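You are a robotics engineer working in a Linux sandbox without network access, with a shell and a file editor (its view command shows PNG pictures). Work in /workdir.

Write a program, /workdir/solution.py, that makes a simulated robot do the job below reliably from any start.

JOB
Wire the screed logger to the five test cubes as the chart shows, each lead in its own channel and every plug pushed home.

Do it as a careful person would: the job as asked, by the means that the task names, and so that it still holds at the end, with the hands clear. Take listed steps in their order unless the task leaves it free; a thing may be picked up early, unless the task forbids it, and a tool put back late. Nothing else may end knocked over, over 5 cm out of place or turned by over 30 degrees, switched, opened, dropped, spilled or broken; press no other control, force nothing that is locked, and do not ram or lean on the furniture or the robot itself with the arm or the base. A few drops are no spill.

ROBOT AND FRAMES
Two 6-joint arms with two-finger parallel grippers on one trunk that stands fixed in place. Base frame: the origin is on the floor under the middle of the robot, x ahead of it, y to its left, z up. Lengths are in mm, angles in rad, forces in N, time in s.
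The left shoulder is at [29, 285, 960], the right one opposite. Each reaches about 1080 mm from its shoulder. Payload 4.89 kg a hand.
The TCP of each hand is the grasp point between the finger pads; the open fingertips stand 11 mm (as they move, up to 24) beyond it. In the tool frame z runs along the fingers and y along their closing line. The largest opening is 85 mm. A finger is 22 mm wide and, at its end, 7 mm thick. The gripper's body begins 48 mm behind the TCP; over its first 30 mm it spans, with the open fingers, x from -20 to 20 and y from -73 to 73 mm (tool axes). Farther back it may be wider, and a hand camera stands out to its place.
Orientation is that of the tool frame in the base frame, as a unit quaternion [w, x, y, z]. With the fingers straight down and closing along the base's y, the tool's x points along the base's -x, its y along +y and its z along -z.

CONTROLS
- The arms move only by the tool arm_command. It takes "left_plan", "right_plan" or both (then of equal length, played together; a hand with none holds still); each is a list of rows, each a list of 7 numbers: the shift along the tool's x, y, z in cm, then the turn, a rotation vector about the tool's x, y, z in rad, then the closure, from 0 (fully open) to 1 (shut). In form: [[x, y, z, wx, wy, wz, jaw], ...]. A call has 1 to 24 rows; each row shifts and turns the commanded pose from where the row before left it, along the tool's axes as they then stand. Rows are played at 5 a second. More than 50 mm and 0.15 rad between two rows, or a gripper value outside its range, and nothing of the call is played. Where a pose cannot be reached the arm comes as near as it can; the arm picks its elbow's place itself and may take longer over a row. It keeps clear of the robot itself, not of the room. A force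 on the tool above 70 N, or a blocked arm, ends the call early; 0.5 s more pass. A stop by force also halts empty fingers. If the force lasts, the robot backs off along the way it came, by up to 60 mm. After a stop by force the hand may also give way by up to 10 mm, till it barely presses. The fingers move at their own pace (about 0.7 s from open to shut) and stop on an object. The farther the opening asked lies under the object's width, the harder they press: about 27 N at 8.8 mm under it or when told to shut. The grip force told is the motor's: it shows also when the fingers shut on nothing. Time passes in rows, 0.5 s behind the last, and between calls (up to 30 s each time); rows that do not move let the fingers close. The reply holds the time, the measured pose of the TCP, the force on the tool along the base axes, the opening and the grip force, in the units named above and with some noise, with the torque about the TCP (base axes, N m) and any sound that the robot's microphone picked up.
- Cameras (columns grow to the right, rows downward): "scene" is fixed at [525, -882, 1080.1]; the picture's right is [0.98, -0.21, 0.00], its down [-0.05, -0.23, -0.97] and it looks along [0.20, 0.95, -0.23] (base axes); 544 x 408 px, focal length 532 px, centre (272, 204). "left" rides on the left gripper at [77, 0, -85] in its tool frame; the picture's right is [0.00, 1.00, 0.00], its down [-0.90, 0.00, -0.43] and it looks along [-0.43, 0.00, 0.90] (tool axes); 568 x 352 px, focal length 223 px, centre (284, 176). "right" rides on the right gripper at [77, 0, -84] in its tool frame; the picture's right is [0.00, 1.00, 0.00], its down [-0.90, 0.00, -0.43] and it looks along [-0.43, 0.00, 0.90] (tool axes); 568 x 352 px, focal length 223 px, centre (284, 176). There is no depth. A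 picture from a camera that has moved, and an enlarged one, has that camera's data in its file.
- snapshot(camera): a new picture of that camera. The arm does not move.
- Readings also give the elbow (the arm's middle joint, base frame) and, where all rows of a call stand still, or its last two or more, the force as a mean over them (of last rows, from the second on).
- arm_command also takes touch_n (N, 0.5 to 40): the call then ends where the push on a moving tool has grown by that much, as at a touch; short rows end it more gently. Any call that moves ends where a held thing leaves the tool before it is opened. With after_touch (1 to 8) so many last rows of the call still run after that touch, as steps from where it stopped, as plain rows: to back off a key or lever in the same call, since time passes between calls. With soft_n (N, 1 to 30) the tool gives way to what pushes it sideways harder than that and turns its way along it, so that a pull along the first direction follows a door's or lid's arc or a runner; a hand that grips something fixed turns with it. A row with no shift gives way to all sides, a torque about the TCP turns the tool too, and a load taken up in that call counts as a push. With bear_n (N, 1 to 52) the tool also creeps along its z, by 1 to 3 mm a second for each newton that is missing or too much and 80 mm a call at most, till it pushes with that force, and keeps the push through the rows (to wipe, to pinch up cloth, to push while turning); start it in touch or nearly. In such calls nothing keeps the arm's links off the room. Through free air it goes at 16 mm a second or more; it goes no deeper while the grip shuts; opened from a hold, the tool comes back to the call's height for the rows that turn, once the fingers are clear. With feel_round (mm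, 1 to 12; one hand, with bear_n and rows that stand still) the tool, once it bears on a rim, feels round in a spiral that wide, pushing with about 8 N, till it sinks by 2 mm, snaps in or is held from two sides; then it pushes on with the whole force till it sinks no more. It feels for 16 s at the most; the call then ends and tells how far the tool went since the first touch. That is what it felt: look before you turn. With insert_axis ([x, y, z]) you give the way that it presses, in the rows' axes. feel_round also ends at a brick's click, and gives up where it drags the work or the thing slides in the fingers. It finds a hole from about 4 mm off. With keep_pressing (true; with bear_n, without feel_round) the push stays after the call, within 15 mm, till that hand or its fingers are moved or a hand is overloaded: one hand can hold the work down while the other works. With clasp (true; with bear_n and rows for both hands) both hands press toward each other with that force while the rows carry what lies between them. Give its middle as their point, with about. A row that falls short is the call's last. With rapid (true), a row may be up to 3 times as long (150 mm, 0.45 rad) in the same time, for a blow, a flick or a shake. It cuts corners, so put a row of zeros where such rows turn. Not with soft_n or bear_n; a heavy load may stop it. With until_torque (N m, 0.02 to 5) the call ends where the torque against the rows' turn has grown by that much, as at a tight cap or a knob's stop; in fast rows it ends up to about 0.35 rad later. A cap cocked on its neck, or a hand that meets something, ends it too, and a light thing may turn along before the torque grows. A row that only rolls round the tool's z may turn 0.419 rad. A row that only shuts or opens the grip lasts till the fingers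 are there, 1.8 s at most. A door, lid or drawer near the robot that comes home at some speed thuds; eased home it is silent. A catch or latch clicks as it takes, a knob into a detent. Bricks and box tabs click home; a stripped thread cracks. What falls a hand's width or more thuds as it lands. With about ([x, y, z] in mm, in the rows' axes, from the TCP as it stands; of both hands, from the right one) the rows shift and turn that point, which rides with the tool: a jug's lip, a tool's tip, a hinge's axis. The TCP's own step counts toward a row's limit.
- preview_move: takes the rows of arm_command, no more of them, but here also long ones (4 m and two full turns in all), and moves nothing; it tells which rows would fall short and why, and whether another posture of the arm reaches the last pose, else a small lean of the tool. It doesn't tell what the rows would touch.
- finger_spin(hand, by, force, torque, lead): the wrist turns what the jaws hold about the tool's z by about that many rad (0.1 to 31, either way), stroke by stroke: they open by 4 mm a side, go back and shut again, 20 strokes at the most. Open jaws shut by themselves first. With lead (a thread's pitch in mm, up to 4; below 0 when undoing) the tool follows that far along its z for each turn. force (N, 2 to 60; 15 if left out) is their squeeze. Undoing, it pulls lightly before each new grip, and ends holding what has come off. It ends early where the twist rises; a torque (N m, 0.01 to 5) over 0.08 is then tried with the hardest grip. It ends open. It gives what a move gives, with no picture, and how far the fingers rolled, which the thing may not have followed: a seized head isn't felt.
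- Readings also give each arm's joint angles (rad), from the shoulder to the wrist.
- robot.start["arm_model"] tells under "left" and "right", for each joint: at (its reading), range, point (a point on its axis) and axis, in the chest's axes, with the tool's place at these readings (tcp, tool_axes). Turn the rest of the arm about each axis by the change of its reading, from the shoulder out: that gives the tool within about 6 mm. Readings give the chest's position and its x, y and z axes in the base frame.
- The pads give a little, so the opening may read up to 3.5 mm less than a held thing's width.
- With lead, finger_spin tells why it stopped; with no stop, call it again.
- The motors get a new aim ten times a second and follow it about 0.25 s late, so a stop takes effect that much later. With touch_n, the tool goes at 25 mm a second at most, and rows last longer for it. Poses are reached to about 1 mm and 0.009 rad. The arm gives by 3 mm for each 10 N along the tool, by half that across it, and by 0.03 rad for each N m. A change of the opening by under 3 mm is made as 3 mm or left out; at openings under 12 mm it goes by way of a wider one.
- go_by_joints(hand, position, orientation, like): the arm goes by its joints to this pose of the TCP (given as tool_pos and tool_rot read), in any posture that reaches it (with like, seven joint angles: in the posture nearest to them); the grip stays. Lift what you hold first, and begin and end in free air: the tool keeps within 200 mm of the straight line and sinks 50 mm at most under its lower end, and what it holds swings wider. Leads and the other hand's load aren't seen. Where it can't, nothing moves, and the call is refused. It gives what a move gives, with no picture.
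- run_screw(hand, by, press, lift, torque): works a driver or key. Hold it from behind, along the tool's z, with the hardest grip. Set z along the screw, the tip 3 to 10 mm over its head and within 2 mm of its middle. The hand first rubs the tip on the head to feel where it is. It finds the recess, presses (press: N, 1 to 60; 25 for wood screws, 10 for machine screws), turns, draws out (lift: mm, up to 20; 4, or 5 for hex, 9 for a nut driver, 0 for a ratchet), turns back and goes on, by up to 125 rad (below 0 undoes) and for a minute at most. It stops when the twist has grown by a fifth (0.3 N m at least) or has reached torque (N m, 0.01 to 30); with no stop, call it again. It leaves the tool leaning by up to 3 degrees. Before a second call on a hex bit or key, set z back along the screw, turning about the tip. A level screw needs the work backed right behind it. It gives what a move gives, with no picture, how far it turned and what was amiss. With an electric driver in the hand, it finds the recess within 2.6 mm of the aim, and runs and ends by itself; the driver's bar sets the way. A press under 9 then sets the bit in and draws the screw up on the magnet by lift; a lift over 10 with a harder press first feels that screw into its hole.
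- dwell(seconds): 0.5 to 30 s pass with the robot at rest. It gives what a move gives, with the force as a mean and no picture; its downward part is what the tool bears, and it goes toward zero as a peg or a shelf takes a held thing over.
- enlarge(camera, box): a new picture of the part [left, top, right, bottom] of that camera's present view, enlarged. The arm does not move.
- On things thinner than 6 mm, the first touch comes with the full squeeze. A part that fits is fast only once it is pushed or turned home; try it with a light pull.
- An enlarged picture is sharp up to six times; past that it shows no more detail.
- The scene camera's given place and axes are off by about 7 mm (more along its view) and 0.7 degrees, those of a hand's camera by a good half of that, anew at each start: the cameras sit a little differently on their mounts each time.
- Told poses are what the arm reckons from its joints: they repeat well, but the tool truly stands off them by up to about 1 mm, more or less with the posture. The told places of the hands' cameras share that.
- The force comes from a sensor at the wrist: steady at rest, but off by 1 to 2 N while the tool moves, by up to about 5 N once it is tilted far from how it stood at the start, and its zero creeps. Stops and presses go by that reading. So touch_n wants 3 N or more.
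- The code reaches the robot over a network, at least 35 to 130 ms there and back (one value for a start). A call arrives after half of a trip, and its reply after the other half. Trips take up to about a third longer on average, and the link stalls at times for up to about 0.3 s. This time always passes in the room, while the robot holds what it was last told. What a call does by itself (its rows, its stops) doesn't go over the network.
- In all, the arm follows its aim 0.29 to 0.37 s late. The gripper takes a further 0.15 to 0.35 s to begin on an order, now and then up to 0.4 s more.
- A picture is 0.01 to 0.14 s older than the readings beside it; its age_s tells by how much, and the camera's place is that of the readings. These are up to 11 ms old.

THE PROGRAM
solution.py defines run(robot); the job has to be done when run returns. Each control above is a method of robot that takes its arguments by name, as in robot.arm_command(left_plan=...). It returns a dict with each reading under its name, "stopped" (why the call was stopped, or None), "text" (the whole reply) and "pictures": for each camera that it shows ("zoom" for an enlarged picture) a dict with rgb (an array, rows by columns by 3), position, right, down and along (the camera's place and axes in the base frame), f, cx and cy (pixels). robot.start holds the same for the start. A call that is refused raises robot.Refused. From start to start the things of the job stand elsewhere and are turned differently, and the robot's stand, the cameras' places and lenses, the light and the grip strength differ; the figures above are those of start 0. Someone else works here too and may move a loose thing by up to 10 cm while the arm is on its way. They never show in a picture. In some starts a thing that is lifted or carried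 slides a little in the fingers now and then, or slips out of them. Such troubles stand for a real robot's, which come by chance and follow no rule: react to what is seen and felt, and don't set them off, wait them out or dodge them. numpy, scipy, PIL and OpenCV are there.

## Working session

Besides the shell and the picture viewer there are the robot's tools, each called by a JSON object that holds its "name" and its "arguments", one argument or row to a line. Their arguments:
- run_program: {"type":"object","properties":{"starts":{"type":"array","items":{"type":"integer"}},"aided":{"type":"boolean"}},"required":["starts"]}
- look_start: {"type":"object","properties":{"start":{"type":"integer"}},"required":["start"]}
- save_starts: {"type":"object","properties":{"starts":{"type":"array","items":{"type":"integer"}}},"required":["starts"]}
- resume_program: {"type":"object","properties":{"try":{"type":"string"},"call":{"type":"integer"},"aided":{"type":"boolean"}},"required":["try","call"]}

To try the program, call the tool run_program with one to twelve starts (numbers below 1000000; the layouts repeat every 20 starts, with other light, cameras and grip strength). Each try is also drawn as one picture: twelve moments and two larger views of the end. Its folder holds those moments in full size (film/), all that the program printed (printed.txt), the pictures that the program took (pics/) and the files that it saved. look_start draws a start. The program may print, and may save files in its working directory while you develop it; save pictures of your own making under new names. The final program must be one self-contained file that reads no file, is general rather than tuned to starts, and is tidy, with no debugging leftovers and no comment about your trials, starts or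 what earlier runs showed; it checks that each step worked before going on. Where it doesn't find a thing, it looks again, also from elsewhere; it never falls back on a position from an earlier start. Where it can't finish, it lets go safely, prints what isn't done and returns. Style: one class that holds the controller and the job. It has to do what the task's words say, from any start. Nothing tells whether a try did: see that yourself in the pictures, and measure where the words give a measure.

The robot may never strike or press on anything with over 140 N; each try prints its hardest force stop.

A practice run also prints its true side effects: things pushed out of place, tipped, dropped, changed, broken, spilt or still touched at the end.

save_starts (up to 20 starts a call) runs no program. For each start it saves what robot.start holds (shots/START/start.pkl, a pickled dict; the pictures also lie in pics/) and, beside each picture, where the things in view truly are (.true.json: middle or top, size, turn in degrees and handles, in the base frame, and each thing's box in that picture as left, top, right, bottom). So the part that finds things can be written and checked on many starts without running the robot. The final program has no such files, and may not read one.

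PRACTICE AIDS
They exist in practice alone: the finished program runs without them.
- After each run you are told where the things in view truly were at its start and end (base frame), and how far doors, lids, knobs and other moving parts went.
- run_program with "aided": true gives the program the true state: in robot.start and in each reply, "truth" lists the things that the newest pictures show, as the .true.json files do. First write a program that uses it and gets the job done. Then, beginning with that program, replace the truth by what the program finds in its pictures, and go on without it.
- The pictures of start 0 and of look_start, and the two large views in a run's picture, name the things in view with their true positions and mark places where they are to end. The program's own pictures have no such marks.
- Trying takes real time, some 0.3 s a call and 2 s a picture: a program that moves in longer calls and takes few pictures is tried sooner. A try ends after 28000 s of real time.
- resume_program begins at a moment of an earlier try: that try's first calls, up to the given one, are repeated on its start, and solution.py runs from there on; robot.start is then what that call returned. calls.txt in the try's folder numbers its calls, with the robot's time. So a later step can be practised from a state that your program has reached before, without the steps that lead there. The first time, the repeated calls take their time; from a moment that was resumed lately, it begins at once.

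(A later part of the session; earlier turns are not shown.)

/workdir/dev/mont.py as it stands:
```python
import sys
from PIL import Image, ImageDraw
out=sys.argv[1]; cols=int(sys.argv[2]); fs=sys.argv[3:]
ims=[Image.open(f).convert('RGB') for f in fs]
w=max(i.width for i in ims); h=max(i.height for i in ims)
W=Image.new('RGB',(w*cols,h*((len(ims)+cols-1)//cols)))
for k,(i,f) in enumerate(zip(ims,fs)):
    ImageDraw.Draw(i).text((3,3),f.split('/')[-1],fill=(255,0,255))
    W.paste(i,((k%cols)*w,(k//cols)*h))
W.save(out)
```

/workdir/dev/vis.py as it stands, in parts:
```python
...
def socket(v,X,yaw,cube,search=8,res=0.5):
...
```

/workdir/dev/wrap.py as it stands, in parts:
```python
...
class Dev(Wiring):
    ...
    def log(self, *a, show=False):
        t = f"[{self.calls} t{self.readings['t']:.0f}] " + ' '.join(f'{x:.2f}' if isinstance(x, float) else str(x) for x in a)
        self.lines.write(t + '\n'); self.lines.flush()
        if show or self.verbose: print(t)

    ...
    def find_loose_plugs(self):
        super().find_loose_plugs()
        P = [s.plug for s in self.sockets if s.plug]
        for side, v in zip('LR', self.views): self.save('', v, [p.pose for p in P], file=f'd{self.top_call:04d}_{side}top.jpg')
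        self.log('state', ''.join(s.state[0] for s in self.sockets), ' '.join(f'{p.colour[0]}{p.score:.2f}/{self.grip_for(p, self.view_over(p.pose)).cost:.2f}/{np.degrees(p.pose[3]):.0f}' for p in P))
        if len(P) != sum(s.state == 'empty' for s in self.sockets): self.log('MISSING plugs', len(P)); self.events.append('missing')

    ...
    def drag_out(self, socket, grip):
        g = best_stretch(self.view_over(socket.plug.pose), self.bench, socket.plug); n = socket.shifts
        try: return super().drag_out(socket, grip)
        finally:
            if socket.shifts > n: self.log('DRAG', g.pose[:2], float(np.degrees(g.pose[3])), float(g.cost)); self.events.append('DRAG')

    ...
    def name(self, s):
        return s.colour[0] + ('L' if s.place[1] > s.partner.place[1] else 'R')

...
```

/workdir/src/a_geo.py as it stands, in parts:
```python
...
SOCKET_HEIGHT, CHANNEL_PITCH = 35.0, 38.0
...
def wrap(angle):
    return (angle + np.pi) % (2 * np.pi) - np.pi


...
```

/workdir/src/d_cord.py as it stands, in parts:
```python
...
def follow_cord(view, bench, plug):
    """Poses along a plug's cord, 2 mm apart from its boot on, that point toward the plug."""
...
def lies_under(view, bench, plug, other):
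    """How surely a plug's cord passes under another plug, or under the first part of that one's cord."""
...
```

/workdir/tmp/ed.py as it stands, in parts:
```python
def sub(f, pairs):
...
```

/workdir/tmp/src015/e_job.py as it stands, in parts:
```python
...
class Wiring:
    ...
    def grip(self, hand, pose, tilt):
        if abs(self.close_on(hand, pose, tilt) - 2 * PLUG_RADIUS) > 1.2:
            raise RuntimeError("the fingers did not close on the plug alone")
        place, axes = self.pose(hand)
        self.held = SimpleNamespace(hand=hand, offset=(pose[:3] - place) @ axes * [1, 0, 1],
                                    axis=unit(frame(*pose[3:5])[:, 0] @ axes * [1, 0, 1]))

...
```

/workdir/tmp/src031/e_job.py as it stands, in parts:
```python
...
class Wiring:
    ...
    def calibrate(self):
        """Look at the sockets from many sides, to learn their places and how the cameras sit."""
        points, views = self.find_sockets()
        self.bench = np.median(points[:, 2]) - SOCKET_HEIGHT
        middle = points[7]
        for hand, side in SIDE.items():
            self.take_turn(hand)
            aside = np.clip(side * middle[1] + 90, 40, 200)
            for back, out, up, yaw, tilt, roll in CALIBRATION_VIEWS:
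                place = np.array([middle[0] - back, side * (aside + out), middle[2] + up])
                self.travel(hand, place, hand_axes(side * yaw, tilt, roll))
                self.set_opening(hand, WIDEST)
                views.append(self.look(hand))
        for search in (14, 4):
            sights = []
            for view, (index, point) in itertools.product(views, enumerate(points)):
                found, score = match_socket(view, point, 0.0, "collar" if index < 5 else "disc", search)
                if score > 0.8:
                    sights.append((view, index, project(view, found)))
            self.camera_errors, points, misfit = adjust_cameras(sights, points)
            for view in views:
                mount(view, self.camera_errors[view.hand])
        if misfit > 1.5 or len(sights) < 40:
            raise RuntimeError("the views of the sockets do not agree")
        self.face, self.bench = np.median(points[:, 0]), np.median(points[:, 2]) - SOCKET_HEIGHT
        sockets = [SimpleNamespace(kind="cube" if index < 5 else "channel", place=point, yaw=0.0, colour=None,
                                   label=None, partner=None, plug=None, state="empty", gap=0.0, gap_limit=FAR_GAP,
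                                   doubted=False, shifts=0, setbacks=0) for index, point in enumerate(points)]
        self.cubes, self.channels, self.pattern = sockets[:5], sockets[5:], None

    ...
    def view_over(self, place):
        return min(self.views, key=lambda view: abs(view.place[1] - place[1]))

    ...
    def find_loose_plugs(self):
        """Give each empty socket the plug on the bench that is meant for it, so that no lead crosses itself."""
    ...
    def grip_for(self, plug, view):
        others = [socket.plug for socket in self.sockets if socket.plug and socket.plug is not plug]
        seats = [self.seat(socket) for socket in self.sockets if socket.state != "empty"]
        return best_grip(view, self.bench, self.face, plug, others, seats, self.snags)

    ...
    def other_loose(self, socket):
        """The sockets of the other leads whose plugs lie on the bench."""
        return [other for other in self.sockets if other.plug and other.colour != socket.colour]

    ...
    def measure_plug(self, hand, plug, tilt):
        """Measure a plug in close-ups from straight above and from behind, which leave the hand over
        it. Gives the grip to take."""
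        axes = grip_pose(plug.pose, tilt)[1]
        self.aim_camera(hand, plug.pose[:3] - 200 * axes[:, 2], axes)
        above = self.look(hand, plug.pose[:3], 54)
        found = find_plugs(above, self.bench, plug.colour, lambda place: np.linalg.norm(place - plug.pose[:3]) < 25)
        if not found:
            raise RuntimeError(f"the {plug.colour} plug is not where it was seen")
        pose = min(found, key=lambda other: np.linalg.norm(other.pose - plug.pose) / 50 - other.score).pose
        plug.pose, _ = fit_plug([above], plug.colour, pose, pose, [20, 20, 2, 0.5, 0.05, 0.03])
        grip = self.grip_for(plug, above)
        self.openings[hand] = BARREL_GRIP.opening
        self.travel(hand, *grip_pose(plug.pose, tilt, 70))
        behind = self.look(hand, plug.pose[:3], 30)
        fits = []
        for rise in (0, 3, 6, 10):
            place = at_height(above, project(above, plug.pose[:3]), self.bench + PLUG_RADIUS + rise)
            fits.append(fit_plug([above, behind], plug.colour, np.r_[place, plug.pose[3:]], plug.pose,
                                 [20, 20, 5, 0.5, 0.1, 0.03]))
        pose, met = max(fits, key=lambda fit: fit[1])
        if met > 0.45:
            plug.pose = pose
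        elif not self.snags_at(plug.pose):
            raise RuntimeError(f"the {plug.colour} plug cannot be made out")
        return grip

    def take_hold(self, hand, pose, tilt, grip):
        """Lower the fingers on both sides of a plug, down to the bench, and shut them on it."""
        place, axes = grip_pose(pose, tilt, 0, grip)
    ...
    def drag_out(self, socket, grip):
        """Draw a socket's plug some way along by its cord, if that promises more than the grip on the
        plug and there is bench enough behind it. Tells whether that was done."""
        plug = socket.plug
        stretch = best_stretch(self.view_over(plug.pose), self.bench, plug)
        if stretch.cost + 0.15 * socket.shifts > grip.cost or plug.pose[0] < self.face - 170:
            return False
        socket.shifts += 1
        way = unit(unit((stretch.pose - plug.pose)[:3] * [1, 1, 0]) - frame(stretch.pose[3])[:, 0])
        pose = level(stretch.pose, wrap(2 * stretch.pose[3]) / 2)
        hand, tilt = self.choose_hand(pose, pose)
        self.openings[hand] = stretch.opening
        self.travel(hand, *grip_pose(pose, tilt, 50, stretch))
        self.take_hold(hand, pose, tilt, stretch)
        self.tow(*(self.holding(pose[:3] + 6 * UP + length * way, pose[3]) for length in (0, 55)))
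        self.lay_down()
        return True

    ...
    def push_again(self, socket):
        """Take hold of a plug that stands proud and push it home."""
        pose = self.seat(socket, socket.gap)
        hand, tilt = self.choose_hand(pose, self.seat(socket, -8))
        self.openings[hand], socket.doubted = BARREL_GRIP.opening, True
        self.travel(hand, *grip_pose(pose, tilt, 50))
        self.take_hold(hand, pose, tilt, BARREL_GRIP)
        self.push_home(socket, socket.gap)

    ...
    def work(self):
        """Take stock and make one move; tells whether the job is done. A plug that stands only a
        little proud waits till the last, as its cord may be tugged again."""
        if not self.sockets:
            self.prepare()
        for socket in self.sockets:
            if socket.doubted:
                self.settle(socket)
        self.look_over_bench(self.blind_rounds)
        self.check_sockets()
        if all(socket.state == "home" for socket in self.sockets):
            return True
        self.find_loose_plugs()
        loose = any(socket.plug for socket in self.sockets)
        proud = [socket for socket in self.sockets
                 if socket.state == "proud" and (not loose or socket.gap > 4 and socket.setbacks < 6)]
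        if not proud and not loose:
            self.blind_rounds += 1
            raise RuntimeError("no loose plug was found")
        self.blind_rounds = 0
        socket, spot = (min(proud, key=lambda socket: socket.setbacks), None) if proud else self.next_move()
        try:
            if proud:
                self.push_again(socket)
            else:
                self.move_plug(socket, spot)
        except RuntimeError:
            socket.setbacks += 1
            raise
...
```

```bash
cd /workdir; sed -n 278,428p src/e_job.py
```

```text
    @staticmethod
    def seat(socket, gap=0.0):
        """The pose of a plug in a socket, with a gap between its barrel and the face."""
        return level(socket.place - (BARREL_END + gap) * frame(socket.yaw)[:, 0], socket.yaw)

    def check_socket(self, socket, view, limit):
        """Whether the socket's plug is "home" or stands "proud" beyond a limit, or the socket is "empty"."""
        home = self.seat(socket)
        fits = [fit_plug([view], socket.colour, self.seat(socket, gap), home, [20, 2, 0.2, 0.05, 0.02, 0.01],
                         (2.5, 2.0, 1.5)) for gap in (0, 4, 8, 12)]
        pose, met = max(fits, key=lambda fit: fit[1])
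        if plug_likeness(view, self.bench, socket.colour, pose[None])[0] < max(0.25, 0.95 - met):
            return "empty"
        socket.gap = (home - pose)[:3] @ frame(socket.yaw)[:, 0]
        return "home" if socket.gap < limit else "proud"

    def check_sockets(self):
        """Look closely at each socket that the views do not show as it is thought to be. They err
        alike each time, so they also show where a plug has crept out since it was last seen."""
        for socket in self.sockets:
            if self.check_socket(socket, self.view_over(socket.place), socket.gap_limit) != socket.state:
                self.attempt(self.settle, socket)
                hand = self.hand_near(socket.place)
                self.aim_camera(hand, socket.place + [-110, 0, 190], hand_axes(0.0, 0.2))
                view = self.look(hand, socket.place - [22, 0, 0], 38)
                socket.state = self.check_socket(socket, view, NEAR_GAP)
                socket.gap_limit = FAR_GAP if socket.state == "home" else -np.inf
            elif socket.state == "home":
                socket.gap_limit = min(socket.gap_limit, socket.gap + CREEP)

    def find_loose_plugs(self):
        """Give each empty socket the plug on the bench that is meant for it, so that no lead crosses itself."""
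        for channel in self.channels:
            ends = sorted((channel, channel.partner), key=lambda socket: socket.place[1])
            free = [socket for socket in ends if socket.state == "empty"]
            taken = [self.seat(socket)[:3] for socket in ends if socket.state != "empty"]
            found = []
            for view in self.views if free else ():
                images = [at_height(view, project(view, place), self.bench + PLUG_RADIUS) for place in taken]
                found += find_plugs(view, self.bench, channel.colour, lambda place: place[0] < self.face - 8
                                    and all(np.linalg.norm(place - image) > 24 for image in images))
            for plug in found:
                plug.score -= 0.04 * self.snags_at(plug.pose)
            plugs = sorted(distinct_plugs(found)[:len(free)], key=lambda plug: plug.pose[1])
            if len(plugs) < len(free):
                free.sort(key=lambda socket: sum(abs(socket.place[1] - plug.pose[1]) for plug in plugs))
            channel.plug = channel.partner.plug = None
            for socket, plug in zip(free, plugs):
                socket.plug = plug

    def snags_at(self, pose):
        """How often a plug could not be found or got hold of near a pose."""
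        return sum(np.linalg.norm(place - pose[:3]) < 15 for place in self.snags)

    def grip_for(self, plug, view):
        others = [socket.plug for socket in self.sockets if socket.plug and socket.plug is not plug]
        seats = [self.seat(socket) for socket in self.sockets if socket.state != "empty"]
        return best_grip(view, self.bench, self.face, plug, others, seats, self.snags)

    # ------------------------------------------------------------ choosing the next move

    def lead_end(self, socket):
        """Where the plug for a socket is now."""
        return socket.plug.pose if socket.plug else self.seat(socket)

    def other_loose(self, socket):
        """The sockets of the other leads whose plugs lie on the bench."""
        return [other for other in self.sockets if other.plug and other.colour != socket.colour]

    def spread(self, socket, pose):
        """How far apart a lead's ends are with the socket's plug at a pose; below 0 they cross."""
        return (pose[1] - self.lead_end(socket.partner)[1]) * np.sign(socket.place[1] - socket.partner.place[1])

    def cord_with(self, socket, pose):
        return cord_shape(pose, self.lead_end(socket.partner))

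    def move_cost(self, socket):
        """How awkward it is to fill a socket next: for its own plug and for those that its cord will pass."""
        plug, seat = socket.plug, self.seat(socket)
        sides = plug.pose[1], seat[1], self.lead_end(socket.partner)[1]
        cost = 8 * self.grip_for(plug, self.view_over(plug.pose)).cost + 2 * (1 - plug.score)
        for other in self.other_loose(socket):
            cost += 2 * cover(self.cord_with(socket, seat), other.plug.pose)
            cost += (min(sides) < other.plug.pose[1] < max(sides)) * (1.5 if other.partner.plug else 0.4)
        if socket.partner.plug:
            cost += 0.3 + 12 * (self.spread(socket, seat) < LEAST_SPREAD)
        return cost + socket.setbacks + abs(seat[1] - plug.pose[1]) / 500

    def spot_cost(self, socket, pose):
        """How bad a pose is for a socket's plug to wait in, given the cords there are and will be."""
        cost = 20 * clutter(self.view_over(pose), self.bench, pose, socket.colour) + self.snags_at(pose)
        for channel in self.channels:
            ends = channel, channel.partner
            if channel.colour != socket.colour:
                cost += 0.7 * cover(cord_shape(*map(self.seat, ends)), pose)
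                cost += 3 * any(not end.plug for end in ends) * cover(cord_shape(*map(self.lead_end, ends)), pose)
        for other in self.other_loose(socket):
            cost += 1.5 * cover(self.cord_with(socket, pose), other.plug.pose)
            cost += 3 * cover(pose[None, :2], other.plug.pose, 48)
        spread = self.spread(socket, pose)
        cost += max(LEAST_SPREAD - spread, 0) / 4 + max(spread - 200, 0) / 20
        return cost + np.linalg.norm(pose[:2] - socket.plug.pose[:2]) / 150

    def best_spot(self, socket, cord=None):
        """Where a socket's plug should wait, clear of a coming cord, with the cost of that spot."""
        places = lattice(self.face - np.array([70, 85, 100, 125]), socket.plug.pose[1] + span(-132, 132, 6),
                         [self.bench + PLUG_RADIUS])
        sides = [other.place[1] for other in self.sockets]
        spots = [level(place) for place in places if min(sides) - 140 < place[1] < max(sides) + 110]
        costs = [self.spot_cost(socket, spot) + (0 if cord is None else 5 * cover(cord, spot)) for spot in spots]
        return spots[np.argmin(costs)], min(costs)

    def next_move(self):
        """A socket whose plug is to be moved, and the spot to which it must give way, if it must."""
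        socket = min((socket for socket in self.sockets if socket.plug), key=self.move_cost)
        cord = self.cord_with(socket, self.seat(socket))
        for other in self.other_loose(socket):
            if other.shifts < 2 and cover(cord, other.plug.pose) > 0.7:
                spot, cost = self.best_spot(other, cord)
                if cost < 3.0:
                    return other, spot
        return socket, None

    def choose_hand(self, start, goal):
        """Park both hands, and choose one, with its tilt, that reaches grips at both poses."""
        for hand in SIDE:
            self.park(hand)
        hands = sorted(SIDE, key=lambda hand: -SIDE[hand] * (start[1] + 2 * goal[1]))
        for tilt, hand in itertools.product(GRIP_TILTS, hands):
            if self.reaches(hand, *(grip_pose(pose, tilt, back) for pose in (start, goal) for back in (45, 0))):
                return hand, tilt
        raise RuntimeError("no hand reaches far enough")

    # ------------------------------------------------------------ handling a plug

    def measure_plug(self, hand, plug, tilt):
        """Measure a plug in close-ups from straight above and from behind, which leave the hand over
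        it. Gives the grip to take."""
        axes = grip_pose(plug.pose, tilt)[1]
        self.aim_camera(hand, plug.pose[:3] - 200 * axes[:, 2], axes)
        above = self.look(hand, plug.pose[:3], 54)
        found = find_plugs(above, self.bench, plug.colour, lambda place: np.linalg.norm(place - plug.pose[:3]) < 25)
        if not found:
            raise RuntimeError(f"the {plug.colour} plug is not where it was seen")
        pose = min(found, key=lambda other: np.linalg.norm(other.pose - plug.pose) / 50 - other.score).pose
        plug.pose, _ = fit_plug([above], plug.colour, pose, pose, [20, 20, 2, 0.5, 0.05, 0.03])
        grip = self.grip_for(plug, above)
        self.openings[hand] = BARREL_GRIP.opening
        self.travel(hand, *grip_pose(plug.pose, tilt, 70))
        behind = self.look(hand, plug.pose[:3], 30)
        fits = []
```

```bash
cd /workdir; cat src/a_geo.py; cat src/c_plug.py
```

```text
"""Wire the screed logger to the five test cubes as the chart shows.

The hand cameras are calibrated on the sockets, the chart is matched to the cube labels, and
then one plug after another is found, gripped from above, lined up by sight and pushed home.
Lengths are in mm and angles in rad; a plug's place is the middle of its barrel.
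"""
import itertools
from types import SimpleNamespace

import cv2
import numpy as np
from scipy.optimize import least_squares, linear_sum_assignment
from scipy.spatial.transform import Rotation

UP = np.array([0.0, 0.0, 1.0])
SIDE = {"left": 1, "right": -1}
COLOURS = ("red", "yellow", "blue", "green", "white")

# The gripper.
WIDEST, NOTHING_HELD = 85.0, 0.8
FINGER_REACH, FINGER_HALF_WIDTH, FINGER_THICKNESS = 24.0, 11.0, 7.0
CAMERA_PLACE = np.array([77.0, 0.0, -85.0])

# A plug: its outline as (place along the axis, radius), with the pin at the positive end.
BARREL = ((-15.0, 6.0), (-14.0, 6.9), (14.4, 6.9), (15.0, 6.3))
BOOT = ((-25.0, 2.55), (-15.0, 4.15))
PLUG_RADIUS, BARREL_END, PIN_END, CORD_RADIUS = 7.0, 15.0, 29.0, 2.2

# The sockets and what carries them.
SOCKET_HEIGHT, CHANNEL_PITCH = 35.0, 38.0
RIM_RADIUS, RIM_HEIGHT, DISC_RADIUS, COLLAR_RADIUS = 2.6, 0.6, 9.0, 15.0

# How the work is done. Heights are over the bench.
TRAVEL_HEIGHT, CARRY_HEIGHT = 135.0, 62.0
GRIP_TILTS = (0.24, 0.36, 0.48)
BARREL_GRIP = SimpleNamespace(station=-4.0, aside=0.0, width=2 * PLUG_RADIUS, opening=21.0, firm=True)
# Places along a plug where it can be gripped, each with the radius there and a handicap.
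# Only the first two are firm enough to push it home; the others serve to move it into the open.
GRIP_STATIONS = ((-4, 7, 0.0), (-8, 7, 0.02), (-14, 7, 0.15), (-20, 7, 0.17), (4, 7, 0.15), (12, 7, 0.17),
                 (19, 7, 0.2), (-28, 4.2, 0.17), (31, 2, 0.25))
TUG = 4.5  # a cord that is pulled harder than this drags its cube or the logger along
FEEL_DROP = 5.5  # how far under its socket a pin first feels for the face
FIRM_PUSH, HARDEST_PUSH = 10.0, 28.0
PUSH_GIVE = 0.2  # how far the arm yields to each newton
# Gaps between a barrel and the face that count as home: in an overview and in a close-up.
FAR_GAP, NEAR_GAP = 2.0, 0.5
CREEP = 1.3  # by how much that gap may grow from one overview to another
LEAST_SPREAD = 52.0  # nearer together than this, the ends of a lead get in each other's way
MOST_ROUNDS = 70
# Tool poses for calibration: back from, outward of and up from the sockets; yaw, tilt and roll.
CALIBRATION_VIEWS = ((120, 0, 125, 0.0, 0.26, 0.0), (120, -60, 125, 0.6, 0.26, 0.0), (160, 100, 125, -0.6, 0.35, 0.0),
                     (180, 0, 105, 0.0, 0.78, 0.0), (120, 0, 175, 0.0, 0.35, 0.6), (120, 0, 175, 0.0, 0.35, -0.6),
                     (95, 0, 125, 0.0, 0.0, 0.0))


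# ---------------------------------------------------------------- geometry

def unit(v):
    return v / np.linalg.norm(v, axis=-1, keepdims=True)


def wrap(angle):
    return (angle + np.pi) % (2 * np.pi) - np.pi


def span(low, high, step):
    return np.arange(low, high + step / 2, step)


def frame(yaw, pitch=0.0):
    """Axes (ahead, left, up) of a thing that is turned by yaw and has its nose up by pitch."""
    yaw, pitch = np.broadcast_arrays(yaw, pitch)
    cy, sy, cp, sp = np.cos(yaw), np.sin(yaw), np.cos(pitch), np.sin(pitch)
    columns = (cy * cp, sy * cp, sp), (-sy, cy, 0 * cy), (-cy * sp, -sy * sp, cp)
    return np.stack([np.stack(column, -1) for column in columns], -1)


def heading(axis):
    """The yaw and pitch of a direction."""
    return np.arctan2(axis[1], axis[0]), np.arctan2(axis[2], np.hypot(axis[0], axis[1]))


def hand_axes(yaw, tilt, roll=0.0):
    """Tool axes with the fingers down, leaning ahead by tilt, and the camera behind them."""
    return frame(yaw, tilt) @ np.diag([-1.0, 1.0, -1.0]) @ frame(roll)


def face_grid(centre, yaw, across, up):
    """Points of an upright face, laid out as one who stands before it sees them."""
    return centre - across[None, :, None] * frame(yaw)[:, 1] + up[:, None, None] * UP


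def lattice(*ranges):
    return np.stack(np.meshgrid(*ranges, indexing="ij"), -1).reshape(-1, len(ranges))


def mount(view, error):
    """Correct the told place and axes of a view by its camera's mounting error."""
    view.place = view.told_place + view.told_axes @ error[:3]
    view.axes = view.told_axes @ Rotation.from_rotvec(error[3:]).as_matrix()


def project(view, points):
    local = (points - view.place) @ view.axes
    return view.centre + view.f * local[..., :2] / np.maximum(local[..., 2:], 1e-3)


def ray(view, pixels):
    flat = (np.asarray(pixels, float) - view.centre) / view.f
    return unit(np.concatenate([flat, np.ones_like(flat[..., :1])], -1) @ view.axes.T)


def at_height(view, pixels, z):
    direction = ray(view, pixels)
    return view.place + direction * (z - view.place[2]) / np.minimum(direction[..., 2:], -1e-3)


def in_picture(view, pixels, margin=1):
    size = np.array(view.rgb.shape[1::-1])
    return np.all((pixels >= margin) & (pixels <= size - 1 - margin), axis=-1)


def pick(image, pixels):
    """Values of an image between its pixels; zero outside it."""
    count = pixels.size // 2
    maps = np.resize(pixels.astype(np.float32), (count // 512 + 1, 512, 2))
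    values = cv2.remap(image, maps, None, cv2.INTER_LINEAR)
    return values.reshape(-1, *image.shape[2:])[:count].reshape(pixels.shape[:-1] + image.shape[2:])


def pixel_size(view, point):
    return np.linalg.norm(point - view.place) / view.f


def cross_rays(sights, prior=None, spread=None):
    """The point nearest to the rays from views through points, drawn toward a prior."""
    matrix, vector = np.zeros((3, 3)), np.zeros(3)
    for view, point in sights:
        direction = unit(point - view.place)
        weight = (np.eye(3) - np.outer(direction, direction)) / 0.15 ** 2
        matrix, vector = matrix + weight, vector + weight @ view.place
    if prior is not None:
        weight = np.diag(1 / np.square(spread))
        matrix, vector = matrix + weight, vector + weight @ prior
    return np.linalg.solve(matrix, vector)


def peak(values, index):
    """The place of a maximum between the samples."""
    if not 0 < index < len(values) - 1:
        return float(index)
    before, top, after = values[index - 1:index + 2]
    return index + 0.5 * (before - after) / min(before - 2 * top + after, -1e-9)


def local_maxima(image, size, floor):
    rows, columns = np.nonzero((image == cv2.dilate(image, np.ones((size, size)))) & (image > floor))
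    return np.stack([columns, rows], 1)[np.argsort(-image[rows, columns])]


def blur(image, sigma):
    return cv2.GaussianBlur(image, (0, 0), sigma)


# ---------------------------------------------------------------- plugs

def level(place, yaw=0.0):
    """The pose of a level plug. A pose is x, y, z, yaw, pitch and a girth, which allows for the
    barrel's facets."""
    return np.r_[place[:3], yaw, 0.0, 1.0]


def plug_points(pose, points):
    """Base-frame places of a plug's own points."""
    return pose[:3] + np.multiply(points, [1, pose[5], pose[5]]) @ frame(*pose[3:5]).T


def shades(view, bench):
    """Maps of a view, from 0 to 1: for each lead's colour, for all but that one, and "dark"."""
    if view.shades is None:
        rgb = blur(balanced(view), 0.7)
        low, high = rgb.min(axis=-1), rgb.max(axis=-1)
        glare = np.clip((high - 190) / 30, 0, 1)
        maps = {colour: np.clip((1.25 + 2.5 * glare) * (tint(rgb, colour) - 0.1), 0, 1) for colour in COLOURS[:4]}
        shrink = max(1, round(3 * view.f / max(view.place[2] - bench, 80)))
        ground = cv2.medianBlur(np.clip(high[::shrink, ::shrink], 0, 255).astype(np.uint8), 21)
        ground = cv2.resize(ground.astype(np.float32), low.shape[::-1]) + 1
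        rise = (low - ground) / np.clip(np.minimum(0.7 * ground, 252 - ground), 15, None)
        maps["white"] = np.clip((rise - 0.15) / 0.25, 0, 1) * np.clip((low / (high + 1) - 0.65) / 0.1, 0, 1)
        maps["dark"] = np.clip((0.7 - high / ground) / 0.25, 0, 1)
        for colour in COLOURS:
            maps["not " + colour] = np.max([maps[other] for other in COLOURS if other != colour], axis=0)
        view.shades = maps
    return view.shades


def plug_likeness(view, bench, colour, poses):
    """How much a view looks like a plug at each of many poses, up to about 1. Allows for the
    parts that other leads may hide."""
    maps, axes = shades(view, bench), np.swapaxes(frame(poses[:, 3]), 1, 2)

    def sample(shade, along, across):
        return pick(maps[shade], project(view, poses[:, None, :3] + lattice(along, across, [0.0]) @ axes))

    def bare(shade, along, across):
        """For each point, how far it has neither the shade nor another lead over it."""
        return np.clip(1 - sample(shade, along, across) - 0.7 * sample("not " + colour, along, across), 0, 1)

    along, across = span(-11, 12, 4.6), [-4.2, 0, 4.2]
    barrel = np.minimum(1 - 1.5 * bare(colour, along, across).mean(axis=1),
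                        1.6 * sample(colour, along, across).mean(axis=1))
    boot = 1 - bare("dark", [-22, -19.5, -17], [-1.5, 1.5]).mean(axis=1)
    flanks = sample(colour, [-12, -4, 4, 12], [-10, 10]).mean(axis=1)
    flanks += sample(colour, [19, 24], [-4, 4]).mean(axis=1) / 2
    cord = sample(colour, [-29, -32], [0]).mean(axis=1)
    return np.maximum(barrel, 0) * (0.6 + 0.3 * boot + 0.1 * cord) - 0.4 * flanks


def match_plug(view, bench, colour, place):
    """The likeliest plug of a colour that lies on the bench near a place."""
    yaw = 0.0
    for shifts, turns in ((span(-10, 10, 2.5), span(-180, 168, 12)), (span(-2, 2, 1), span(-12, 12, 3))):
        tries = lattice(shifts, shifts, [0.0], np.radians(turns)) + [*place, yaw]
        scores = plug_likeness(view, bench, colour, tries) - 0.1 * np.maximum(-np.cos(tries[:, 3]), 0)
        place, yaw = tries[scores.argmax(), :3], wrap(tries[scores.argmax(), 3])
    return SimpleNamespace(colour=colour, pose=level(place, yaw), score=float(scores.max()))


def find_plugs(view, bench, colour, wanted):
    """Plugs of a colour that lie on the bench where wanted(place) holds, the likeliest first.
    A second search, with the clear finds blotted out, tells apart plugs that touch."""
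    shade, height = shades(view, bench)[colour].copy(), bench + PLUG_RADIUS
    scale = view.f / (view.place[2] - height)
    matches = {}
    for _ in range(2):
        for pixel in local_maxima(blur(shade, 3.5 * scale), int(12 * scale) | 1, 0.38)[:30]:
            place = at_height(view, pixel, height)
            if tuple(pixel) not in matches and wanted(place):
                matches[tuple(pixel)] = match_plug(view, bench, colour, place)
        for plug in matches.values():
            if plug.score > 0.7:
                corners = plug_points(plug.pose, [[17, 8, 0], [17, -8, 0], [-17, -8, 0], [-17, 8, 0]])
                cv2.fillConvexPoly(shade, np.round(project(view, corners)).astype(np.int32), 0)
    return distinct_plugs([plug for plug in matches.values() if plug.score > 0.35])


def distinct_plugs(plugs):
    """The plugs, the likeliest first, without those that share a barrel or a boot with a likelier one."""
    kept = []
    for plug in sorted(plugs, key=lambda plug: -plug.score):
        parts = [plug_points(other.pose, [[0, 0, 0], [-20, 0, 0]]) for other in [plug] + kept]
        if all(np.all(np.linalg.norm(parts[0] - other, axis=1) > [12, 9]) for other in parts[1:]):
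            kept.append(plug)
    return kept


def grip_pose(pose, tilt, back=0.0, grip=BARREL_GRIP):
    """The tool's pose for gripping a plug, or one that is drawn back from it along the fingers."""
    axes = hand_axes(pose[3], tilt + pose[4])
    depth = (PLUG_RADIUS - 0.7 - FINGER_HALF_WIDTH * np.sin(tilt)) / np.cos(tilt)
    return plug_points(pose, [grip.station, grip.aside, 0]) + (depth - FINGER_REACH - back) * axes[:, 2], axes


def plug_outline(view, pose):
    """Points on the visible outlines of the barrel and the boot, in the plug's own axes, with
    their outward normals in the picture and a flag for those of the boot."""
    axes, angles = frame(*pose[3:5]), np.linspace(0, 2 * np.pi, 36, endpoint=False)
    parts = []
    for profile in (BARREL, BOOT):
        corners = np.concatenate([np.c_[np.full(36, along), radius * np.cos(angles), radius * np.sin(angles)]
                                  for along, radius in profile])
        pixels = project(view, pose[:3] + corners @ axes.T)
        hull = cv2.convexHull(pixels.astype(np.float32), returnPoints=False).ravel()
        edges = pixels[np.roll(hull, -1)] - pixels[hull]
        normals = unit(edges[:, ::-1] * [1, -1])
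        normals *= np.sign(np.sum(normals * (pixels[hull] - pixels.mean(axis=0))))
        run = np.r_[0, np.cumsum(np.linalg.norm(edges, axis=1))]
        marks = np.arange(0, run[-1], 0.7 / pixel_size(view, pose[:3]))
        edge = np.searchsorted(run, marks, side="right") - 1
        share = ((marks - run[edge]) / (run[edge + 1] - run[edge]))[:, None]
        points = corners[hull][edge] * (1 - share) + corners[np.roll(hull, -1)][edge] * share
        parts.append((points, normals[edge], pixels[hull], normals))
    from_behind = (view.place - pose[:3]) @ axes[:, 0] < BARREL[0][0]
    near, far = (1, 0) if from_behind else (0, 1)
    pixels = project(view, pose[:3] + parts[far][0] @ axes.T)
    outside = np.einsum("nmk,mk->nm", pixels[:, None] - parts[near][2], parts[near][3]).max(axis=1)
    shown = [np.ones(len(part[0]), bool) for part in parts]
    shown[far] = outside * pixel_size(view, pose[:3]) > 0.7
    shown[1] &= parts[1][0][:, 0] > BOOT[0][0] + 0.5
    points, normals = (np.concatenate([part[k][keep] for part, keep in zip(parts, shown)]) for k in (0, 1))
    return points, normals, np.arange(len(points)) >= shown[0].sum()


def plug_edges(view, colour, pose, reach, gripped):
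    """Where the picture has the edges of a plug's outline, up to reach mm from the pose's.
    The sides of a gripped barrel are left out, as the pads mirror them."""
    points, normals, of_boot = plug_outline(view, pose)
    size = pixel_size(view, pose[:3])
    pixels = project(view, plug_points(pose, points))
    keep = in_picture(view, pixels, 3)
    if gripped:
        keep &= (points[:, 0] < BARREL[1][0] + 0.2) | (points[:, 0] > BARREL[2][0] - 0.2)
    points, normals, of_boot, pixels = points[keep], normals[keep], of_boot[keep], pixels[keep]
    if view.smooth is None:
        view.smooth = blur(balanced(view), 0.8)
    steps = np.arange(-np.ceil(reach / size) - 2, np.ceil(reach / size) + 3)
    lines = pixels[:, None] + steps[:, None] * normals[:, None]
    rgb = np.mean([pick(view.smooth, lines + aside * normals[:, None, ::-1] * [1, -1])
                   for aside in (-1.5, 0, 1.5)], axis=0)
    inner, outer = rgb[:, :-2], rgb[:, 2:]
    light = np.maximum(inner, outer).max(axis=(1, 2))[:, None] + 30
    if colour == "white":
        fall = np.abs(inner - outer).max(axis=-1) * np.where(inner.min(axis=-1) > outer.min(axis=-1), 1, 0.4)
    else:
        hue = {"red": (1, -0.5, -0.5), "yellow": (0.5, 0.5, -1), "blue": (-0.7, -0.3, 1), "green": (-0.4, 1, -0.6)}
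        fall = np.maximum(inner @ hue[colour], -0.05 * light) - np.maximum(outer @ hue[colour], -0.05 * light)
    strength = np.where(of_boot[:, None], outer.max(axis=-1) - inner.max(axis=-1), fall) / light
    best = np.argmax(strength * np.exp(-0.5 * (steps[1:-1] * size / reach) ** 2), axis=1)
    offsets = np.array([np.clip(peak(row, k) - k, -1, 1) + steps[k + 1] for row, k in zip(strength, best)])
    clear = strength[np.arange(len(best)), best] > 0.025
    return points, normals, pixels + offsets.reshape(-1, 1) * normals, clear


def fit_plug(views, colour, start, prior, spread, reaches=(2.5, 1.8, 1.2, 0.8, 0.5), gripped=False):
    """Fit a plug's pose to its edges in views. Gives the pose and the share of the outline met."""
    pose, nudges = np.array(start, float), np.diag([0.01, 0.01, 0.01, 1e-3, 1e-3, 1e-3])
    for reach in reaches:
        edges = [plug_edges(view, colour, pose, reach, gripped) for view in views]
        clear = np.concatenate([edge[3] for edge in edges])
        if clear.sum() < 20:
            return pose, 0.0

        def misses(trial):
            return np.concatenate([np.sum((project(view, plug_points(trial, points)) - pixels) * normals, axis=1)
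                                   * pixel_size(view, pose[:3])
                                   for view, (points, normals, pixels, _) in zip(views, edges)])

        for _ in range(3):
            miss = misses(pose)
            slopes = np.stack([(misses(pose + nudge) - miss) / nudge.sum() for nudge in nudges], axis=1)
            weights = clear / (1 + (miss / (0.3 * reach)) ** 2) / 0.3 ** 2
            pose = pose - np.linalg.solve(slopes.T @ (slopes * weights[:, None]) + np.diag(1 / np.square(spread)),
                                          slopes.T @ (weights * miss) + (pose - prior) / np.square(spread))
    return pose, float(np.mean(clear & (np.abs(misses(pose)) < 0.25)))
```

```bash
cd /workdir; grep -v '^   ' runs/032_start257/log.txt | sed -n '1,400p' | grep -n -E 'ACT|plug |SETBACK|state|DRAG|SOCKET' | cut -c1-190 | sed -n 20,90p
```

```text
66:[303 t519] ACT rR
68:[309 t526] plug red [678.6   1.7 748.6] [-22.9   1.1] 1.01 met 0.92 clutter 0.20 grip (-28, -1.1, 13.2) true None
71:[331 t574] state eehhheehhh r1.00/0.02/3 y1.00/0.00/15 r0.96/0.00/0 y1.00/0.00/9
72:[331 t574] ACT rR
74:[337 t582] plug red [753.2 -45.3 748.4] [-1.1  0.5] 1.01 met 0.89 clutter 0.00 grip (-4, 0.0, 21.0) true None
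80:[366 t637] state eehhhhehhh r1.00/0.01/33 y1.00/0.00/15 y1.00/0.00/15
82:[366 t637] ACT >rL
84:[372 t645] plug red [720.   59.7 747. ] [31.8  1.3] 1.01 met 0.80 clutter 0.02 grip (-4, 0.6, 19.8) true None
86:[394 t693] state eehhhhehhh r1.00/0.00/39 y1.00/0.00/12 y1.00/0.00/6
87:[394 t693] ACT yR
89:[400 t700] plug yellow [773.7  64.4 748.6] [7.4 1.1] 1.01 met 0.93 clutter 0.00 grip (-4, 0.0, 21.0) true None
95:[429 t763] state eehhhhhhhh r1.00/0.00/60 y1.00/0.00/48
96:[429 t763] ACT yL
98:[435 t770] plug yellow [776.3 117.3 746.9] [46.   1.3] 1.00 met 0.90 clutter 0.00 grip (-4, 0.0, 21.0) true None
104:[464 t824] state ehhhhhhhhh r0.93/0.79/24
105:[464 t824] ACT rL
107:[470 t831] plug red [790.5  89.8 752.8] [ 19.9 -21.8] 1.01 met 0.83 clutter 0.63 grip (-34, 1.1, 12.0) true None
109:[475 t842] SETBACK Setback: the fingers did not close on the plug alone.
110:[486 t862] state ehhhhhhhhh r0.97/0.91/18
111:[486 t862] ACT rL
113:[492 t869] plug red [790.8  81.1 750. ] [ 14.5 -16.4] 1.02 met 0.68 clutter 0.63 grip (-34, 0.0, 13.0) true None
116:[501 t887] SETBACK Setback: the lead is caught.
117:[513 t910] SOCKET far yellow home -> empty 0.15 0.22 15.72
120:[533 t938] SOCKET near yellow home -> home 0.95 0.77 -0.65
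121:[533 t938] state ehhhhhhhhh r0.66/0.89/12
122:[533 t938] ACT rL
124:[538 t946] SETBACK Setback: the red plug is not where it was seen.
125:[547 t962] state ehhhhhhhhh r0.61/0.75/12
126:[547 t962] ACT rL
128:[553 t970] plug red [789.8  75.7 757.8] [  1.2 -34.7] 1.00 met 0.69 clutter 1.10 grip (-28, 0.0, 15.4) true None
131:[565 t995] DRAG [675.4   0.7] 75.69 0.53
132:[574 t1013] state ehhhhhhhhh r0.92/0.28/27
133:[574 t1013] ACT rL
135:[580 t1020] plug red [746.1  69.9 750.3] [ 22.5 -15.9] 1.05 met 0.59 clutter 0.66 grip (-34, 0.0, 13.0) true None
137:[588 t1036] SETBACK Setback: the lead is caught.
138:[600 t1057] SOCKET far yellow home -> proud 0.51 0.81 14.68
141:[613 t1078] SOCKET near yellow home -> home 0.95 0.81 -1.87
142:[613 t1078] state ehhhhhhhhh r0.95/0.24/30
143:[613 t1078] ACT rL
145:[620 t1089] plug red [740.1  69.4 752.2] [ 32.4 -21.5] 0.99 met 0.66 clutter 0.25 grip (31, 0.0, 12.0) true None
147:[627 t1102] SETBACK Setback: the fingers came down on something, and have spread to push it aside.
148:[636 t1119] state ehhhhhhhhh r0.98/0.25/33
149:[636 t1119] ACT rL
151:[642 t1126] plug red [743.2  67.7 750.4] [ 26.6 -20.6] 1.01 met 0.60 clutter 0.57 grip (31, 0.6, 12.0) true None
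153:[649 t1139] SETBACK Setback: the fingers came down on something, and have spread to push it aside.
154:[658 t1156] state ehhhhhhhhh r0.99/0.26/30
155:[658 t1156] ACT rL
157:[664 t1164] plug red [742.8  60.5 751.6] [ 25.1 -21.3] 1.01 met 0.59 clutter 0.26 grip (31, 0.0, 12.0) true None
159:[666 t1170] SETBACK Setback: the fingers met something on the way down.
160:[677 t1189] SOCKET far yellow home -> proud 0.51 0.81 10.83
163:[690 t1210] SOCKET near yellow home -> home 0.95 0.75 -1.67
164:[690 t1210] state ehhhhhhhhh r0.98/0.24/30
165:[690 t1210] ACT rL
167:[697 t1220] plug red [746.9  62.9 744.5] [ 34.5 -18.5] 1.04 met 0.78 clutter 0.23 grip (19, 1.1, 18.8) true None
169:[704 t1233] SETBACK Setback: the fingers came down on something, and have spread to push it aside.
170:[713 t1250] state ehhhhhhhhh r0.98/0.61/24
171:[713 t1250] ACT rL
173:[719 t1257] plug red [753.   54.2 751.7] [ 19.2 -21.1] 1.00 met 0.66 clutter 0.59 grip (-34, 0.0, 13.0) true None
175:[727 t1272] SETBACK Setback: the lead is caught.
176:[739 t1294] SOCKET far yellow home -> proud 0.68 0.84 12.57
179:[752 t1314] SOCKET near yellow home -> empty 0.22 0.62 2.45
180:[752 t1314] state eehhhhhhhh r1.00/0.16/36 y0.78/0.00/0
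181:[752 t1314] ACT yL
183:[759 t1324] plug yellow [821.7  63.8 769.5] [0.1 1.8] 1.02 met 0.68 clutter 0.01 grip (-4, 0.0, 21.0) true None
185:[766 t1337] SETBACK Setback: the lead is caught.
186:[779 t1361] state eehhhhhhhh r1.00/0.22/51 y0.80/0.00/0
187:[779 t1361] ACT yL
189:[785 t1368] plug yellow [763.7  65.7 765.6] [-0.4  4. ] 1.05 met 0.63 clutter 0.00 grip (-4, 0.0, 21.0) true None
191:[792 t1381] SETBACK Setback: the lead is caught.
192:[804 t1403] state eehhhhhhhh r1.00/0.23/63 y0.92/0.00/0
193:[804 t1403] ACT yL
```

```bash
cd /workdir/tmp; cat > e1.py <<'E'
from ed import sub
sub('../src/e_job.py', [
("""doubted=False, shifts=0, setbacks=0) for index, point in enumerate(points)]""",
 """doubted=False, shifts=0, drags=0, pushes=0, setbacks=0)
                   for index, point in enumerate(points)]"""),
("""            for socket, plug in zip(free, plugs):
                socket.plug = plug
""", """            for socket, plug in zip(free, plugs):
                socket.plug, plug.cord = plug, follow_cord(self.view_over(plug.pose), self.bench, plug)
"""),
("""        \"\"\"How awkward it is to fill a socket next: for its own plug and for those that its cord will pass.\"\"\"
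        plug, seat = socket.plug, self.seat(socket)
""", """        \"\"\"How awkward it is to fill a socket next: for its own plug, and for those that its cord will
        lift or pass.\"\"\"
        plug, seat, view = socket.plug, self.seat(socket), self.view_over(socket.plug.pose)
"""),
("""        cost = 8 * self.grip_for(plug, self.view_over(plug.pose)).cost + 2 * (1 - plug.score)
        for other in self.other_loose(socket):
""", """        cost = 8 * self.grip_for(plug, view).cost + 2 * (1 - plug.score)
        for other in self.other_loose(socket):
            cost += 3 * lies_under(view, self.bench, plug, other.plug)
"""),
("""        if stretch.cost + 0.15 * socket.shifts > grip.cost or plug.pose[0] < self.face - 170:
            return False
        socket.shifts += 1
""", """        if stretch.cost + 0.15 * socket.drags > grip.cost or plug.pose[0] < self.face - 170:
            return False
        socket.drags += 1
"""),
("""            raise RuntimeError(f"the {plug.colour} plug cannot be made out")
        return grip
""", """            raise RuntimeError(f"the {plug.colour} plug cannot be made out")
        if plug.pose[2] > self.bench + SOCKET_HEIGHT - 11 and plug.pose[0] > self.face - 25:
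            raise RuntimeError(f"the {plug.colour} plug is stuck beside its socket")
        return grip
"""),
("""        pose = self.seat(socket, socket.gap)
        hand, tilt""", """        socket.pushes += 1
        pose = self.seat(socket, socket.gap)
        hand, tilt"""),
("""        \"\"\"Take stock and make one move; tells whether the job is done. A plug that stands only a
        little proud waits till the last, as its cord may be tugged again.\"\"\"
""", """        \"\"\"Take stock and make one move; tells whether nothing is left to do. A plug that stands only a
        little proud waits till the last, as its cord may be tugged again.\"\"\"
"""),
("""        if all(socket.state == "home" for socket in self.sockets):
            return True
        self.find_loose_plugs()
        loose = any(socket.plug for socket in self.sockets)
        proud = [socket for socket in self.sockets
                 if socket.state == "proud" and (not loose or socket.gap > 4 and socket.setbacks < 6)]
""", """        proud = [socket for socket in self.sockets if socket.state == "proud" and socket.pushes < MOST_PUSHES]
        if not proud and all(socket.state != "empty" for socket in self.sockets):
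            return True
        self.find_loose_plugs()
        loose = any(socket.plug for socket in self.sockets)
        proud = [socket for socket in proud if not loose or socket.gap > 4 and socket.pushes < MOST_PUSHES / 2]
"""),
("""(min(proud, key=lambda socket: socket.setbacks), None)""", """(min(proud, key=lambda socket: socket.pushes), None)"""),
])
sub('../src/a_geo.py', [("MOST_ROUNDS = 70\n", "MOST_ROUNDS, MOST_PUSHES = 70, 6\n")])
sub('../dev/wrap.py', [
("n = socket.shifts\n", "n = socket.drags\n"), ("if socket.shifts > n:", "if socket.drags > n:"),
("shifts=0, setbacks=0)", "shifts=0, drags=0, pushes=0, setbacks=0)"),
("""        if len(P) != sum(""", """        self.log('under', ' '.join(f'{self.name(s)}<{self.name(o)}:{u:.1f}' for s in self.sockets if s.plug for o in self.other_loose(s) if (u := lies_under(self.view_over(s.plug.pose), self.bench, s.plug, o.plug)) > 0.05))
        if len(P) != sum("""),
])
E
python e1.py && cd .. && dev/build.sh verbose 032_start257 429
```

```text
{'face': 837.46, 'bench': 740.19, 'y0': -140.75, 'cubes': [[836.9, 159.4, 775.1], [837.3, 73.7, 775.1], [837.2, -4.7, 775.2], [837.1, -276.4, 775.4], [836.8, -361.5, 775.7]], 'errors': {'left': [6.2948, -1.6525, -0.5372, -0.0044, -0.0026, 0.0004], 'right': [2.1294, -0.2678, -1.7224, -0.0058, -0.0008, -0.0041]}, 'state': 'eehhhhhhhh', 'yank': 0}
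1663 lines
```

{"name": "resume_program", "arguments": {
  "try": "032_start257",
  "call": 429
}}

```text
start 257: the program ran to its end; ended at 1006 s after 136 calls; force stops 0; side effects: none; picture: runs/033_start257/film.png
truly, at the start (base frame, mm): red lead middle [603.0, 62.0, 741.0]; red plug middle [711.0, 56.0, 747.0], turned -109.0 degrees; red plug middle [681.0, 1.0, 747.0], turned -113.0 degrees; yellow lead middle [691.0, 82.0, 744.0]; yellow plug middle [784.0, 130.0, 747.0], turned -77.0 degrees; yellow plug middle [792.0, 72.0, 747.0], turned -80.0 degrees; blue lead middle [587.0, -379.0, 738.0]; blue plug middle [684.0, -350.0, 747.0], turned -90.0 degrees; blue plug middle [684.0, -408.0, 747.0], turned -90.0 degrees; green lead middle [675.0, -66.0, 743.0]; green plug middle [777.0, -35.0, 747.0], turned -94.0 degrees; green plug middle [773.0, -95.0, 747.0], turned -94.0 degrees; white lead middle [667.0, -231.0, 743.0]; white plug middle [770.0, -225.0, 747.0], turned -103.0 degrees; white plug middle [756.0, -283.0, 747.0], turned -103.0 degrees; mortar cube middle [865.0, -361.0, 775.0], turned -100.0 degrees
truly, at the end (base frame, mm): red lead middle [741.0, 36.0, 758.0]; red plug middle [826.0, 159.0, 775.0], turned -90.0 degrees; red plug middle [826.0, -64.0, 775.0], turned -90.0 degrees; yellow lead middle [731.0, -14.0, 755.0]; yellow plug middle [826.0, 73.0, 775.0], turned -90.0 degrees; yellow plug middle [826.0, -102.0, 775.0], turned -90.0 degrees; blue lead middle [737.0, -248.0, 759.0]; blue plug middle [826.0, -140.0, 775.0], turned -90.0 degrees; blue plug middle [826.0, -361.0, 775.0], turned -90.0 degrees; green lead middle [731.0, -97.0, 756.0]; green plug middle [826.0, -4.0, 775.0],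 turned -90.0 degrees; green plug middle [826.0, -178.0, 775.0], turned -90.0 degrees; white lead middle [730.0, -247.0, 755.0]; white plug middle [826.0, -216.0, 775.0], turned -90.0 degrees; white plug middle [826.0, -276.0, 775.0], turned -90.0 degrees; dark stain pot middle [663.0, 465.0, 763.0], turned -90.0 degrees
[0 t763] cal face 837.46 bench 740.19 y0 -140.75
[0 t763] cube [836.9 159.4 775.1]
[0 t763] cube [837.3  73.7 775.1]
[0 t763] cube [837.2  -4.7 775.2]
[0 t763] cube [ 837.1 -276.4  775.4]
[0 t763] cube [ 836.8 -361.5  775.7]
[3 t767] logger [ 837.5 -140.8  775.2] yaw 0.00 dx 0.00
[12 t783] state eehhhhhhhh r1.00/0.00/60 y1.00/0.00/48
[12 t783] under rL<yL:1.0 yL<rL:1.0
[12 t783] ACT yL
[13 t783] hand left 0.24 [777.4 117.7 747.2] 48.00 -> [830.3  73.7 775.1]
[18 t790] plug yellow [776.3 117.2 747.5] [46.   1.1] 1.00 met 0.91 clutter 0.00 grip (-4, 0.0, 21.0) true None
[23 t800] grip miss(tool) [-0.   0.3 -0.9] op 14.00 force 43.00
[27 t810] held [-3.  -0.2 20.4] d [ 0.9 -0.2 -1.6] ang [ 0.2 -1.2] 1.01 met 0.85 1 true-est None
[30 t814] held [-2.3  0.1 19.9] d [ 0.7  0.3 -0.5] ang [-0.3 -0.3] 1.00 met 0.82 1 true-est None
[30 t814] hole by [0.  1.  6.6] vs survey [-2.4  0.3  1. ] score 0.94
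[39 t829] inserted yellow heard: snap
[48 t847] state ehhhhhhhhh r0.94/0.87/24
[48 t847] under 
[48 t847] ACT rL
[49 t847] hand left 0.24 [793.8  90.1 747.2] 24.00 -> [829.9 159.4 775.1]
[54 t854] plug red [790.   89.8 752.8] [ 19.8 -21.8] 1.01 met 0.74 clutter 0.65 grip (-14, 1.1, 18.8) true None
[56 t858] hand left 0.24 [673.    9.6 747.2] 77.86 -> [673.    9.6 747.2]
[62 t871] grip miss(tool) [-0.6  0.  -0.8] op 2.00 force 43.50
[66 t879] DRAG [673.    9.6] 77.86 0.51
[75 t896] state ehhhhhhhhh r1.00/0.17/48
[75 t896] under 
[75 t896] ACT rL
[76 t896] hand left 0.24 [739.8  87.  747.2] 48.00 -> [829.9 159.4 775.1]
[81 t903] plug red [738.5  87.2 750.2] [48.2 -8.6] 1.00 met 0.87 clutter 0.17 grip (12, 0.0, 21.0) true None
[85 t912] grip miss(tool) [-0.2 -0.3  1.6] op 14.00 force 42.70
[86 t914] spot rL [712.5  99.2] 0.19
[99 t941] state ehhhhhhhhh r0.96/0.02/12
[99 t941] under 
[99 t941] ACT rL
[100 t941] hand left 0.24 [757.1  95.8 747.2] 12.00 -> [829.9 159.4 775.1]
[105 t948] plug red [753.8  95.7 751.7] [ 11.4 -21.4] 1.01 met 0.80 clutter 0.02 grip (-4, 0.6, 19.8) true None
[110 t958] grip miss(tool) [-0.5  0.2  2.2] op 14.00 force 42.50
[114 t970] held [-3.6  0.4 16.6] d [-0.1  0.4 -2.3] ang [-0.1 -0.9] 1.01 met 0.85 1 true-est None
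[117 t975] held [-2.4  0.2 15.8] d [ 1.3 -0.2 -0.9] ang [ 0.2 -0.1] 1.01 met 0.76 36 true-est None
[117 t975] hole by [-0.   0.5  6.5] vs survey [-1.4  0.2  0.8] score 0.94
[125 t989] inserted red heard: snap
[134 t1006] END hhhhhhhhhh yL rL @-14 DRAG rL @12 rL
```

```bash
cd /workdir; ls runs/033_start257/*top.jpg; python dev/mont.py tmp/m.png 2 runs/033_start257/d00{12,48,75,99}_Ltop.jpg
```

```text
runs/033_start257/d0012_Ltop.jpg
runs/033_start257/d0012_Rtop.jpg
runs/033_start257/d0048_Ltop.jpg
runs/033_start257/d0048_Rtop.jpg
runs/033_start257/d0075_Ltop.jpg
runs/033_start257/d0075_Rtop.jpg
runs/033_start257/d0099_Ltop.jpg
runs/033_start257/d0099_Rtop.jpg
runs/033_start257/d0134_Ltop.jpg
runs/033_start257/d0134_Rtop.jpg
```

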